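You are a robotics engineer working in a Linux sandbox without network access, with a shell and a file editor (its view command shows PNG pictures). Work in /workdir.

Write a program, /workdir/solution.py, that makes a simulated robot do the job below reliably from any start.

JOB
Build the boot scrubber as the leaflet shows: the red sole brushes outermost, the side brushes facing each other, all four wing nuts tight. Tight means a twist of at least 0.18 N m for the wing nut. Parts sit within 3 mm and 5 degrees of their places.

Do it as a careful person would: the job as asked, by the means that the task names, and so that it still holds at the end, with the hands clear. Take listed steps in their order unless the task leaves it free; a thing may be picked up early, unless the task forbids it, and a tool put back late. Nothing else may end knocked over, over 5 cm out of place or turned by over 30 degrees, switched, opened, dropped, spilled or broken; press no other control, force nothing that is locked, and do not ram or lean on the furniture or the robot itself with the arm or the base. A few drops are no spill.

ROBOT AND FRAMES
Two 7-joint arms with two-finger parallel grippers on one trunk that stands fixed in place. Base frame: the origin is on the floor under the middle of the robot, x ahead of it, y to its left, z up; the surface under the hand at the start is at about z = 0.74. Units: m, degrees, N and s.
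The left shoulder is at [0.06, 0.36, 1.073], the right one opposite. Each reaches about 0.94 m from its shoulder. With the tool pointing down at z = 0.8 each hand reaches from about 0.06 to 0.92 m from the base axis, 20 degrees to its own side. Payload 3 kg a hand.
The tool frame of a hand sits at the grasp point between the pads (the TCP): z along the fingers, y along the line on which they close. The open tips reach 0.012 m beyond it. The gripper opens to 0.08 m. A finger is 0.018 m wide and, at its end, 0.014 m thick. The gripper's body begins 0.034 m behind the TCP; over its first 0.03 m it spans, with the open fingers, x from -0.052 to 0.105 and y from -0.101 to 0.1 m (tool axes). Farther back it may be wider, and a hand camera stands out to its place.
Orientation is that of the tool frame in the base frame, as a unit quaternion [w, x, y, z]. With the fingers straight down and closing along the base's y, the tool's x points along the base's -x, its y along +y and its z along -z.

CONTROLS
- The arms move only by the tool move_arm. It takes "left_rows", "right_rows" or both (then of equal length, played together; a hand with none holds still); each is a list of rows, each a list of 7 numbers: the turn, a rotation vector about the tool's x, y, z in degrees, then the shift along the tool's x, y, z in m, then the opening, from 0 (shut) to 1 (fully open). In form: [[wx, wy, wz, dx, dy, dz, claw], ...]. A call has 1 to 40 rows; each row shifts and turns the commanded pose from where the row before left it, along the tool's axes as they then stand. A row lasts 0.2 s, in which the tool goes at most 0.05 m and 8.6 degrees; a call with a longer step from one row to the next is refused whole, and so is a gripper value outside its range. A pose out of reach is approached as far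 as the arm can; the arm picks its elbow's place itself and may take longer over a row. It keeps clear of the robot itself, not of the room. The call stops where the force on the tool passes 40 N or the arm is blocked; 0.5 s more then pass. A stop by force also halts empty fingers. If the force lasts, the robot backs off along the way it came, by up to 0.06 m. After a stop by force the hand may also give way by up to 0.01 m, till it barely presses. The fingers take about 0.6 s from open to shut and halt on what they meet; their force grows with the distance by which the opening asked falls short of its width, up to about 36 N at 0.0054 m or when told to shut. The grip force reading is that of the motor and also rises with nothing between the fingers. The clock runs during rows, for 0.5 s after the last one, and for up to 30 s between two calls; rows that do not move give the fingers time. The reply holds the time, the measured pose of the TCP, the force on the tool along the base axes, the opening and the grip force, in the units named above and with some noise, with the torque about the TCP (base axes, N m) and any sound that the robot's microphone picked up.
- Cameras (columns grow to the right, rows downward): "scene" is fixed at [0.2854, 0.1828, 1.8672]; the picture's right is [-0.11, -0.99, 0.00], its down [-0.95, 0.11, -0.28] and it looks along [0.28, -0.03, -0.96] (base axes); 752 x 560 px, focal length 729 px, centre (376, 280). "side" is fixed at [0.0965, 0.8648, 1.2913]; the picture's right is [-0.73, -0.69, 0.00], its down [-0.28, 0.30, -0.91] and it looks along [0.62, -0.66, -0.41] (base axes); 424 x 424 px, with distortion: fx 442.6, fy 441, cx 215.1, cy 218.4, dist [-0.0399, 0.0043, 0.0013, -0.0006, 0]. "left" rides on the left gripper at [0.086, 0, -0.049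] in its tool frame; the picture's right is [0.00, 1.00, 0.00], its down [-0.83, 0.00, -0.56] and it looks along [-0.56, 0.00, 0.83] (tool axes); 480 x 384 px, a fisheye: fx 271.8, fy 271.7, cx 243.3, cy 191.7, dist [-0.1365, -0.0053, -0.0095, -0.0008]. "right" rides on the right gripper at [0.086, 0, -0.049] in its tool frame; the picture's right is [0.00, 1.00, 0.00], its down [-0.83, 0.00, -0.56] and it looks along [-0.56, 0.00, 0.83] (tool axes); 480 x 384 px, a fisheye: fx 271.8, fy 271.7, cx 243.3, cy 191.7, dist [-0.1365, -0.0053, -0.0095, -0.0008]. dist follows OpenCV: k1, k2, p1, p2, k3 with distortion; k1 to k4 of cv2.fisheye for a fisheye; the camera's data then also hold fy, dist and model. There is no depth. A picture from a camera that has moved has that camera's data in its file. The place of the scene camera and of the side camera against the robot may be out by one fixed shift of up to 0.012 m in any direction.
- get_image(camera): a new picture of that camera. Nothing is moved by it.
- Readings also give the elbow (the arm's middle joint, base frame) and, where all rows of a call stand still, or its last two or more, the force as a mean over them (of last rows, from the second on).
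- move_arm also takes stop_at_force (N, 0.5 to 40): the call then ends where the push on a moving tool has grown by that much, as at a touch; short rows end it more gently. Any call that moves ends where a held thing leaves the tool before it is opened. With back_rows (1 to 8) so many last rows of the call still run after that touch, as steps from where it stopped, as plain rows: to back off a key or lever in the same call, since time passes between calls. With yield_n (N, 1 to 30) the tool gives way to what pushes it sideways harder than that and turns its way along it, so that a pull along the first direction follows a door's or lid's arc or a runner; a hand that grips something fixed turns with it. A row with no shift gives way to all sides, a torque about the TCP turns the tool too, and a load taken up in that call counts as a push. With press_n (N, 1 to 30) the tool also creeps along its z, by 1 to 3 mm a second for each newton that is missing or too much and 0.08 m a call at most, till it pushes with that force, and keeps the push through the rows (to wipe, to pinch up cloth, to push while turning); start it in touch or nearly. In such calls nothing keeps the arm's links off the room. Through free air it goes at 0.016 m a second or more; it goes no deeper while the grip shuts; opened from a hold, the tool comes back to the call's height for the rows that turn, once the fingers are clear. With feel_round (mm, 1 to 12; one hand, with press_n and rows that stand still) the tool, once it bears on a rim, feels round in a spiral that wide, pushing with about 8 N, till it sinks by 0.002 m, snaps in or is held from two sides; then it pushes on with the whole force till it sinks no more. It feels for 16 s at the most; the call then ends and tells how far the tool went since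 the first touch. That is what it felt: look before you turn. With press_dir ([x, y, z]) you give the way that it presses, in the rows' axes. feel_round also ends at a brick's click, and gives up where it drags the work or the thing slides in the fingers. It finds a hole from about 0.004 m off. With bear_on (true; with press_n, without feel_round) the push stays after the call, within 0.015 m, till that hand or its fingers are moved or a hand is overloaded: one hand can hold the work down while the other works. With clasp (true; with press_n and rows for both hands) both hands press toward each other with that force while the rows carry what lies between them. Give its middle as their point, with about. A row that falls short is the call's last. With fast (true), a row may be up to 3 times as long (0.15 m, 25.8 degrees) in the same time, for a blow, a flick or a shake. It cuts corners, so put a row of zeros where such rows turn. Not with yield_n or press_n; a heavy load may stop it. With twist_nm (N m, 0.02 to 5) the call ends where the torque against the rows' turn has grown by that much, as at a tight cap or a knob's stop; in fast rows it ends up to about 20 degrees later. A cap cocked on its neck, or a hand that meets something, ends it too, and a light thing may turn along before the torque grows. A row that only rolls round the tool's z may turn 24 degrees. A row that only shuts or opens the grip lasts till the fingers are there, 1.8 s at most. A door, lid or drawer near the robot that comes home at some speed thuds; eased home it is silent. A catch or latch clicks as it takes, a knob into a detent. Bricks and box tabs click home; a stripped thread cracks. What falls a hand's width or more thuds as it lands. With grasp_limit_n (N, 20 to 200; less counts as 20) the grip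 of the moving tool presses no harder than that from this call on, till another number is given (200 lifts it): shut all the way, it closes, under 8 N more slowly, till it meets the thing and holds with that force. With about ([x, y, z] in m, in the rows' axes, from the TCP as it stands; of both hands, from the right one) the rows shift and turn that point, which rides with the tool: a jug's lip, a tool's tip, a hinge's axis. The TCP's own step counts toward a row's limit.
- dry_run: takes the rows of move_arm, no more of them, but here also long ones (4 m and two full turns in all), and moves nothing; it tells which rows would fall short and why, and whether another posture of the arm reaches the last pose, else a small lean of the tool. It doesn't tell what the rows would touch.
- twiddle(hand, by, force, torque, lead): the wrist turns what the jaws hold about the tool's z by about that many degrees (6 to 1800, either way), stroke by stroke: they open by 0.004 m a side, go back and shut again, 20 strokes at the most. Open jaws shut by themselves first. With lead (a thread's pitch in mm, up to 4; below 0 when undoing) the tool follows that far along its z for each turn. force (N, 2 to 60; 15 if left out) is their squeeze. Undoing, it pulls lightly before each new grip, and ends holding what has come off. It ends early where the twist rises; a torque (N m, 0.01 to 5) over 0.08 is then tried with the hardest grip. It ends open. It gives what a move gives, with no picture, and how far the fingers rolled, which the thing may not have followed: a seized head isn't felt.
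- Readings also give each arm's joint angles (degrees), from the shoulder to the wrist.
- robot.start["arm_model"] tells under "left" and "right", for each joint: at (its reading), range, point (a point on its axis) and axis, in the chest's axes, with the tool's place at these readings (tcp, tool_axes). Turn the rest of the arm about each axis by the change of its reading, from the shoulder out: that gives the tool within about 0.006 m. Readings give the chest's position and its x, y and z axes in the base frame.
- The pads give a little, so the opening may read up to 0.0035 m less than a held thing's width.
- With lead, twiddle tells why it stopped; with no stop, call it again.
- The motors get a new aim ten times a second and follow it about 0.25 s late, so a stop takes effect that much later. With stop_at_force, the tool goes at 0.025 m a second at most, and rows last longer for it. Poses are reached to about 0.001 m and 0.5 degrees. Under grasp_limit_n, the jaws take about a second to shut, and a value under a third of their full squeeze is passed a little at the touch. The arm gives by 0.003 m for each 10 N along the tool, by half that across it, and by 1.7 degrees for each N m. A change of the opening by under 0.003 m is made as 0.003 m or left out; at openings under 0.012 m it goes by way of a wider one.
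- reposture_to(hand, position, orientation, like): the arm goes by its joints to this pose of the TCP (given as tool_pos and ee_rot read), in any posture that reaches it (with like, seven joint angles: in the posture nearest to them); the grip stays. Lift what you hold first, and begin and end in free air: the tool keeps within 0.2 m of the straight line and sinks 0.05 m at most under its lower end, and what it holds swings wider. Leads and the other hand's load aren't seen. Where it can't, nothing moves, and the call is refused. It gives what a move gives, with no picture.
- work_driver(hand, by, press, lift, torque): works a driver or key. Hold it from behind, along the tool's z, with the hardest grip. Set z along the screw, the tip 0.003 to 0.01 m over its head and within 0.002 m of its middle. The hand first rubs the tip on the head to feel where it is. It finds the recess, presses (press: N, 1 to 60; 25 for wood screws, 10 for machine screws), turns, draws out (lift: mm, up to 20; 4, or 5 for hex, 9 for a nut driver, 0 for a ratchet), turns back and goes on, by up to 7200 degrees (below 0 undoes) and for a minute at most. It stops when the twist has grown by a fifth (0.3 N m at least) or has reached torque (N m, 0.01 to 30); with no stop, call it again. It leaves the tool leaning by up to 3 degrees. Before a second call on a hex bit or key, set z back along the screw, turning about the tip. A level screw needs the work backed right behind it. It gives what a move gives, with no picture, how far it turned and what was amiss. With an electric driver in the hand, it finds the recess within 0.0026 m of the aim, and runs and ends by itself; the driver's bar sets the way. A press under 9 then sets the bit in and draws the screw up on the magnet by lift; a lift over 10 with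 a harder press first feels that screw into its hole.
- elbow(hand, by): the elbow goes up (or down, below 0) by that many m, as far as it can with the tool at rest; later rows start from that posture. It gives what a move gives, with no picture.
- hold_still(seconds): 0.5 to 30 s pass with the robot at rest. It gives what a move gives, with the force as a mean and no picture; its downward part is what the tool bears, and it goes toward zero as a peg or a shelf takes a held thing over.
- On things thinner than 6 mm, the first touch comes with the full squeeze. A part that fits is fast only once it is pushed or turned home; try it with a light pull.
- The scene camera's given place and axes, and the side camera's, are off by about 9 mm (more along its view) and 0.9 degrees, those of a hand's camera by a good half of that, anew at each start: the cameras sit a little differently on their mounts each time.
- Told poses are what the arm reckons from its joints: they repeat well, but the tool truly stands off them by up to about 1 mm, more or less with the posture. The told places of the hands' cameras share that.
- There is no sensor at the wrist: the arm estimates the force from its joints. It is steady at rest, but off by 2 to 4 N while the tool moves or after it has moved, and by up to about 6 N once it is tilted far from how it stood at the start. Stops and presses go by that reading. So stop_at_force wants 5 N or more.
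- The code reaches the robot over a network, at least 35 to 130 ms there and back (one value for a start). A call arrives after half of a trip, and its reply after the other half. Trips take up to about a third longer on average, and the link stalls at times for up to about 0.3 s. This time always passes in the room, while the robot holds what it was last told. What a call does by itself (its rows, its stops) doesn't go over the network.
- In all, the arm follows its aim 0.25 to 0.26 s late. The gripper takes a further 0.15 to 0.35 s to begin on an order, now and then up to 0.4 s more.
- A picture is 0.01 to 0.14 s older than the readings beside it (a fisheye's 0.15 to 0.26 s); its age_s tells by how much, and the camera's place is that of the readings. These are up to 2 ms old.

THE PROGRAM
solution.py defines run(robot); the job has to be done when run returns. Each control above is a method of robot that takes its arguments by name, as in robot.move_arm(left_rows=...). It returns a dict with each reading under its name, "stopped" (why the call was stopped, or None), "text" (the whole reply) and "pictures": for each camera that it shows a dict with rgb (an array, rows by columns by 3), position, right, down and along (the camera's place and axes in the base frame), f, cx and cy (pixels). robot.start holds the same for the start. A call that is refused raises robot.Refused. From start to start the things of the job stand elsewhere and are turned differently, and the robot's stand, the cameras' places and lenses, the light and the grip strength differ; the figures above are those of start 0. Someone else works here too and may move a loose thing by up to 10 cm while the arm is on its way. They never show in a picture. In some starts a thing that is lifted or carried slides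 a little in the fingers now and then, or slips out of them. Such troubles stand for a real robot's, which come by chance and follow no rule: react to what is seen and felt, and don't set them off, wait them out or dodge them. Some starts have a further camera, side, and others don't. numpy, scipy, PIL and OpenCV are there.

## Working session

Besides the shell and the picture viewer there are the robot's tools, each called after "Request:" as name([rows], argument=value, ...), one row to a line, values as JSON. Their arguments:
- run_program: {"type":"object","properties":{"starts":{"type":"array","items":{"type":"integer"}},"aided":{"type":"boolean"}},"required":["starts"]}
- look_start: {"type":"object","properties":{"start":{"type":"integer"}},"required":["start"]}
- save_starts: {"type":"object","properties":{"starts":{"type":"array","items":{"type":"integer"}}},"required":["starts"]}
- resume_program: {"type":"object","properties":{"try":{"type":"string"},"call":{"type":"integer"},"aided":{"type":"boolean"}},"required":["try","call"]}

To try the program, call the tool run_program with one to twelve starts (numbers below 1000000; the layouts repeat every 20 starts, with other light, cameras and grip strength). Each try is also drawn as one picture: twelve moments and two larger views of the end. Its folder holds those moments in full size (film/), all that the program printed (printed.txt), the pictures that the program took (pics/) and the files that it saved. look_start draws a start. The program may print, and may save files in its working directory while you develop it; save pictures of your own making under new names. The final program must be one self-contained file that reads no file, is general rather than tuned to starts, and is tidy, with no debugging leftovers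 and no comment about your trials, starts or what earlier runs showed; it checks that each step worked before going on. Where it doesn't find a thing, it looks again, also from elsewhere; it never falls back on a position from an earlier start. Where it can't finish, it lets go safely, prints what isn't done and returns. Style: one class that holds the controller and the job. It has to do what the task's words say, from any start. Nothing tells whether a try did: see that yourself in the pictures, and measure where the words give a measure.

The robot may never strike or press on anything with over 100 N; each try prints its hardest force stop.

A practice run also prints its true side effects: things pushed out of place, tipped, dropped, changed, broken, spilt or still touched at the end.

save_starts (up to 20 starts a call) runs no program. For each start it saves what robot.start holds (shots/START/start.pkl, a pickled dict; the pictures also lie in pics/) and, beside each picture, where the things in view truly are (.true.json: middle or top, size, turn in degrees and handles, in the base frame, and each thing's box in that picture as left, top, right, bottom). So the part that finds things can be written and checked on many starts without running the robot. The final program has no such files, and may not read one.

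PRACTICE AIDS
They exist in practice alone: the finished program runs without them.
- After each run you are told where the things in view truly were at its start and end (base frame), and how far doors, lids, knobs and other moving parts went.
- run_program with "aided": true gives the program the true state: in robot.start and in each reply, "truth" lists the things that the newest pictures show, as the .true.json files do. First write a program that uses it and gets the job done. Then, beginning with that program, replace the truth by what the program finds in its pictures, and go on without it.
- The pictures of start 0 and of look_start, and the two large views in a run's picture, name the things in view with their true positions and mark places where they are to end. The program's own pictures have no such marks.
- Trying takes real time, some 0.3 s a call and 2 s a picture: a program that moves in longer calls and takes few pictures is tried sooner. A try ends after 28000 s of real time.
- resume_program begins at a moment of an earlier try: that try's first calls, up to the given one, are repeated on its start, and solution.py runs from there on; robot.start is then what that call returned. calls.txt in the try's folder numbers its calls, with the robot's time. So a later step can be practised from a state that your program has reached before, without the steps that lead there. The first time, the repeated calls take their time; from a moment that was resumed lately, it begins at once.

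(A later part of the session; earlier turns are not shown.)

View /tmp/ends/last_a.png

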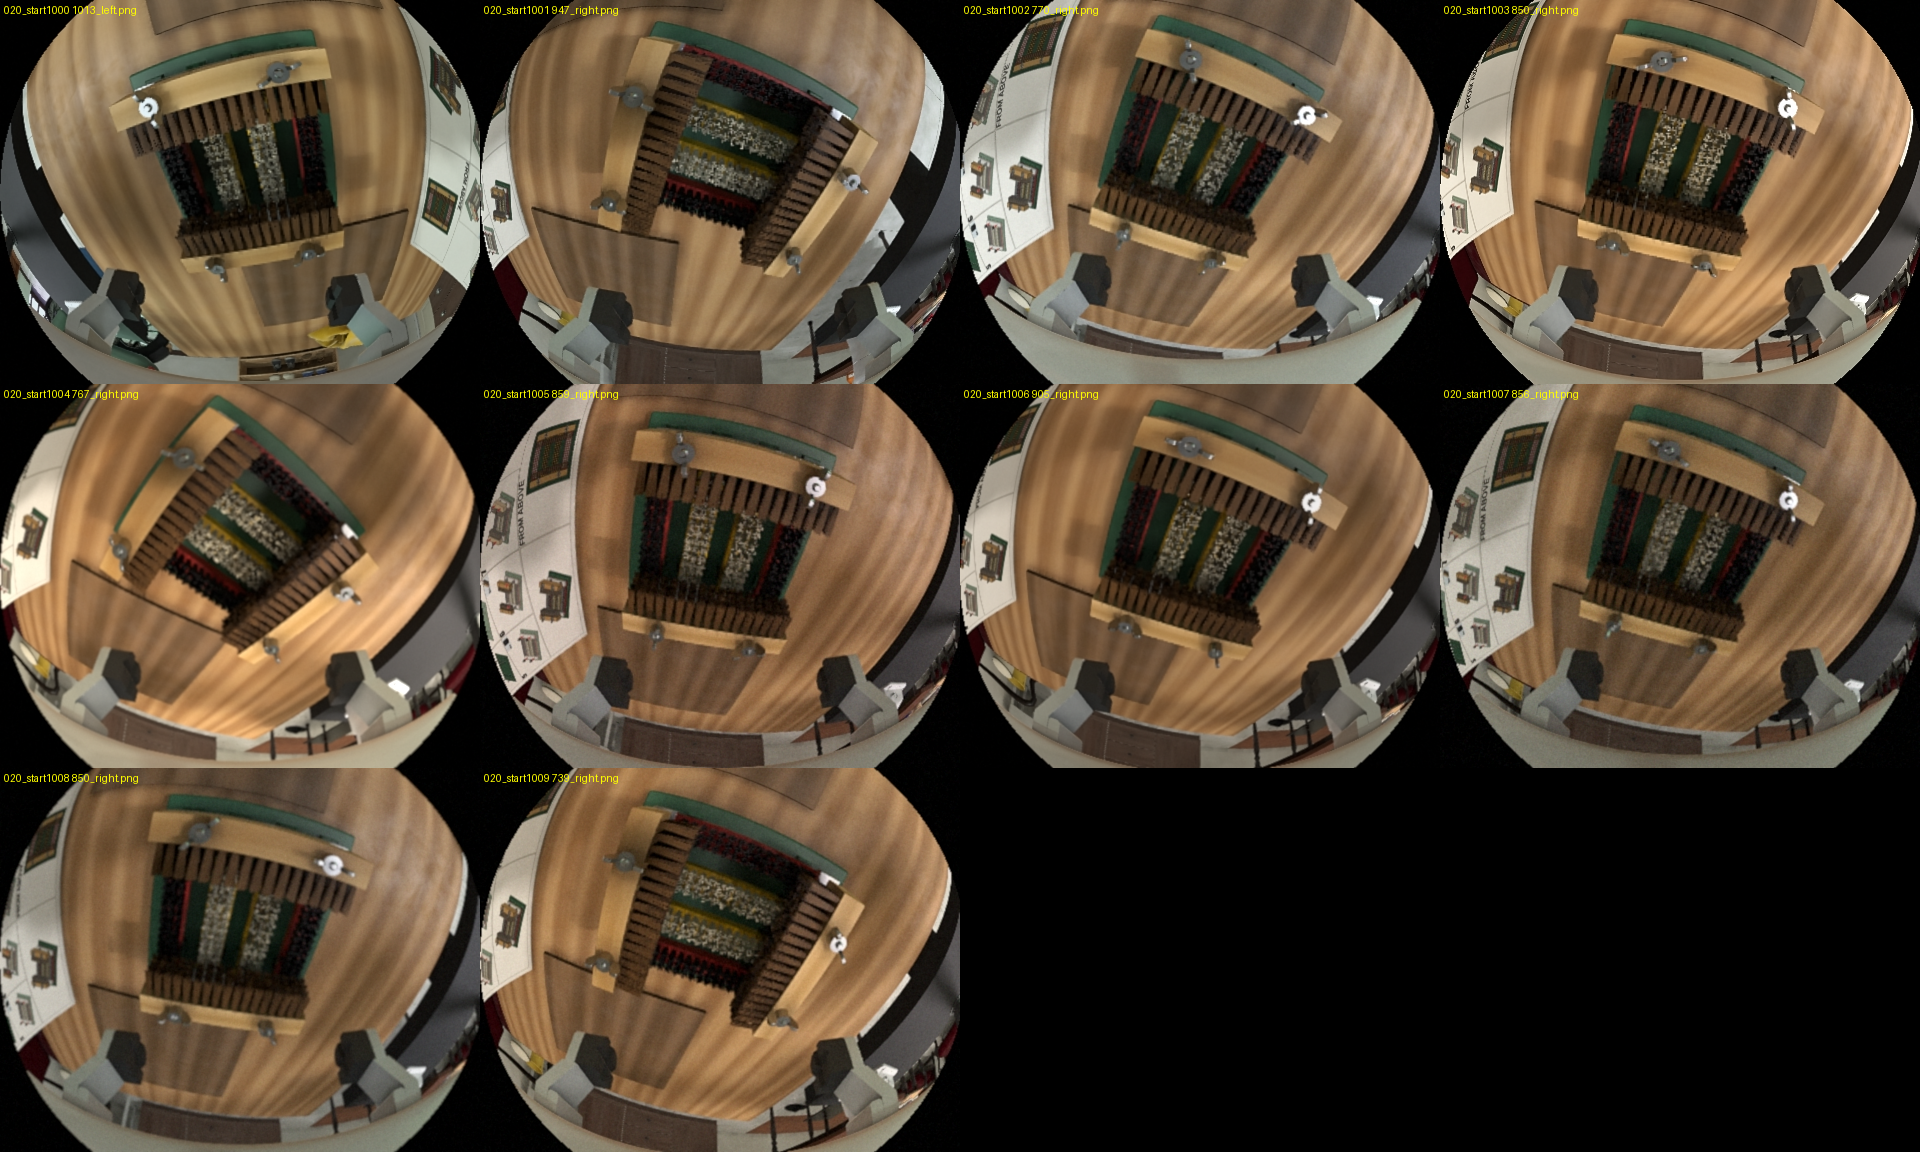

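View /tmp/ends/last_b.png

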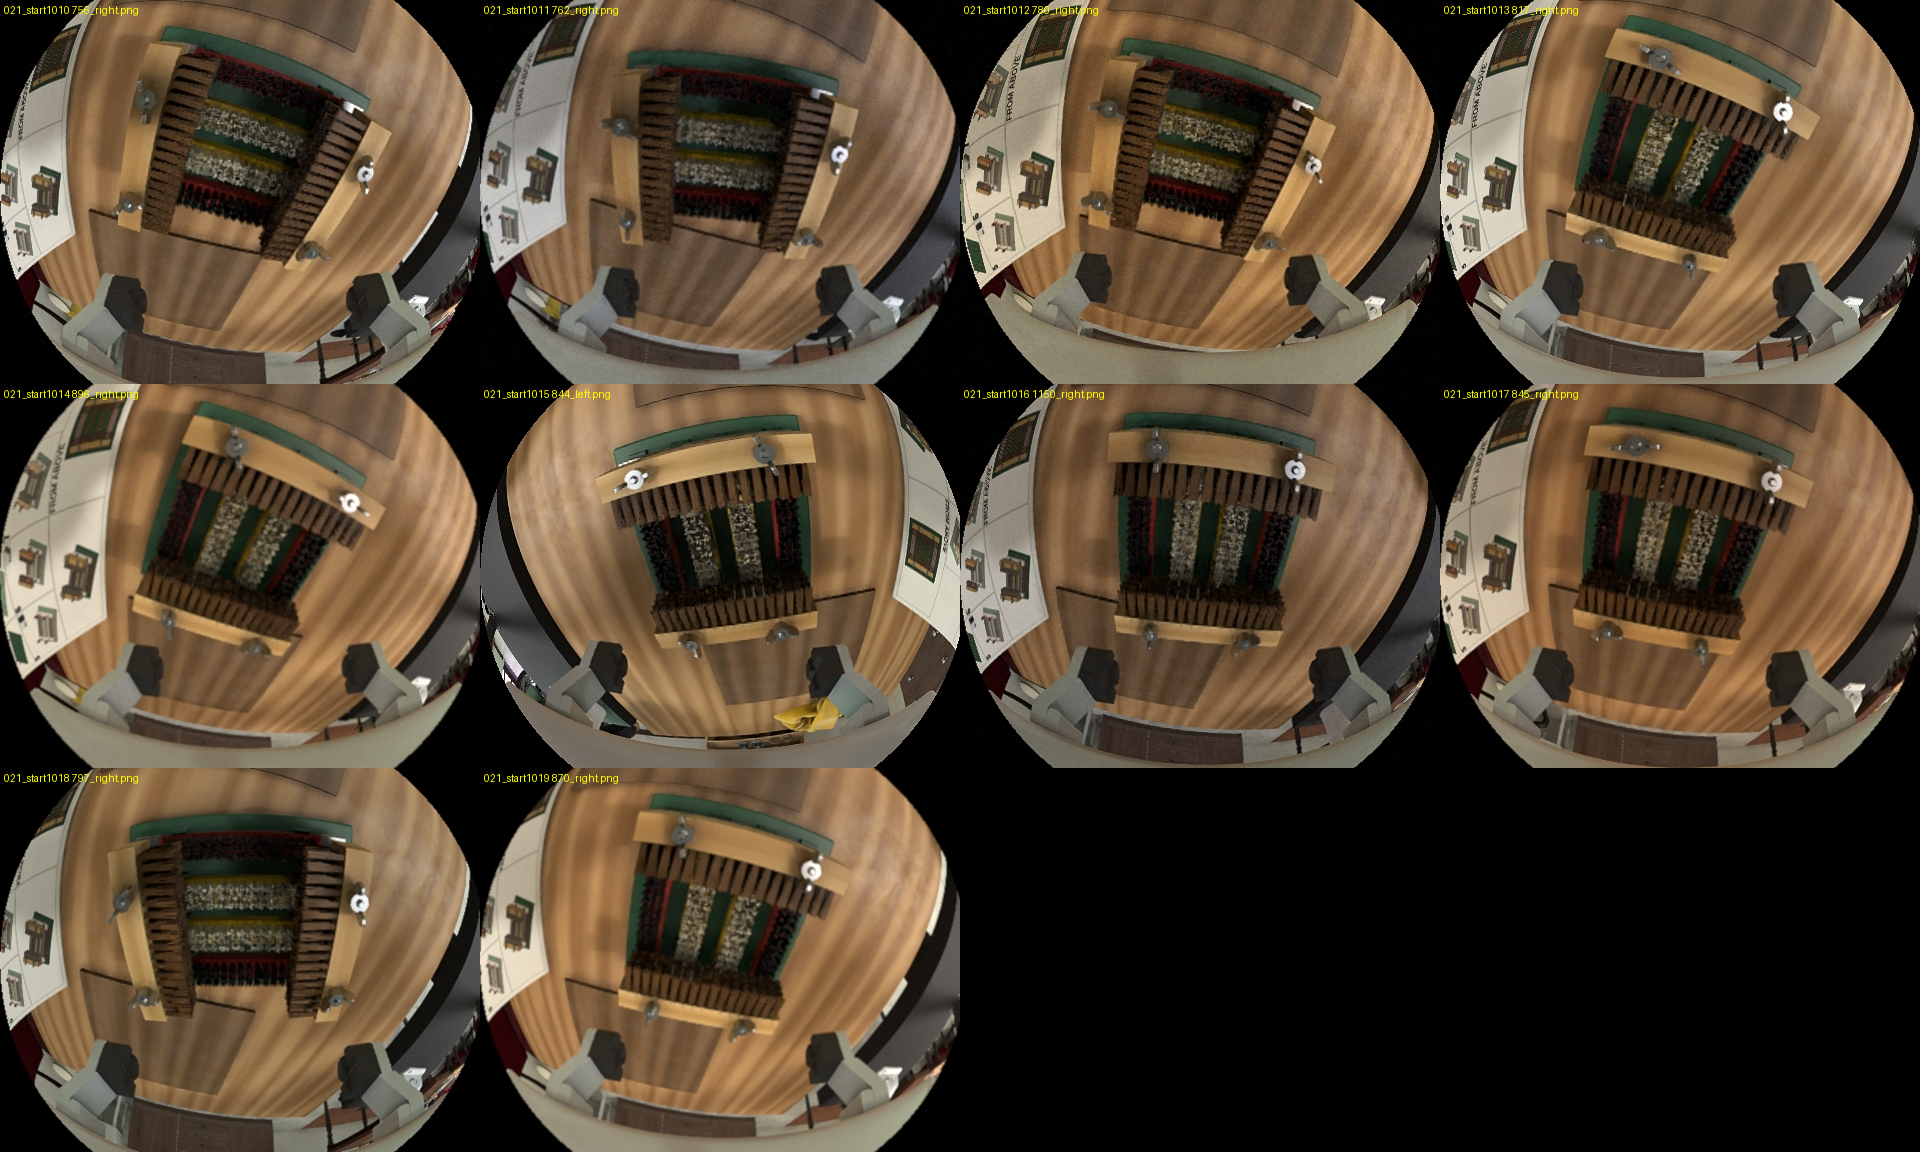

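```bash
cd /workdir; md5sum solution.py runs/020_start1000/solution.py runs/021_start1019/solution.py; grep -n "^TIGHT\|TIGHT *=\|TIGHT," solution.py; grep -n "open(\|truth\|\.note\|imwrite\|pickle" solution.py; for r in runs/020_* runs/021_*; do echo "$r twiddles=$(grep -c twiddle $r/calls.txt)"; done | paste - - ; cat runs/020_*/printed.txt runs/021_*/printed.txt | sed 's/.*: //' | sort | uniq -c | sort -rn
```

```text
ba1ad75926dd9363932f18dce5e63ae8  solution.py
ba1ad75926dd9363932f18dce5e63ae8  runs/020_start1000/solution.py
ba1ad75926dd9363932f18dce5e63ae8  runs/021_start1019/solution.py
1083:TIGHT = 0.35  # N m; the job asks for 0.18, and the arm only estimates its twist
runs/020_start1000 twiddles=13	runs/020_start1001 twiddles=12
runs/020_start1002 twiddles=11	runs/020_start1003 twiddles=13
runs/020_start1004 twiddles=10	runs/020_start1005 twiddles=14
runs/020_start1006 twiddles=17	runs/020_start1007 twiddles=14
runs/020_start1008 twiddles=10	runs/020_start1009 twiddles=11
runs/021_start1010 twiddles=11	runs/021_start1011 twiddles=11
runs/021_start1012 twiddles=12	runs/021_start1013 twiddles=11
runs/021_start1014 twiddles=11	runs/021_start1015 twiddles=11
runs/021_start1016 twiddles=12	runs/021_start1017 twiddles=14
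runs/021_start1018 twiddles=9	runs/021_start1019 twiddles=10
     20 The boot scrubber is built.
      4 the red sole brush has moved.
      3 the yellow sole brush has moved.
      2 the right arm fell short (out of reach).
      2 the left hand did not close as it should.
      1 the yellow sole brush slipped out of the left hand.
      1 the yellow sole brush does not sit at its place.
      1 the wing nut slipped out of the right hand.
      1 the spacer slipped out of the left hand.
      1 the side brush has moved.
      1 the side brush does not go in.
      1 the right hand did not close as it should.
      1 the red sole brush slipped out of the left hand.
      1 the left arm cannot take the spacer that way.
      1 the clamp bar slipped out of the right hand.
```

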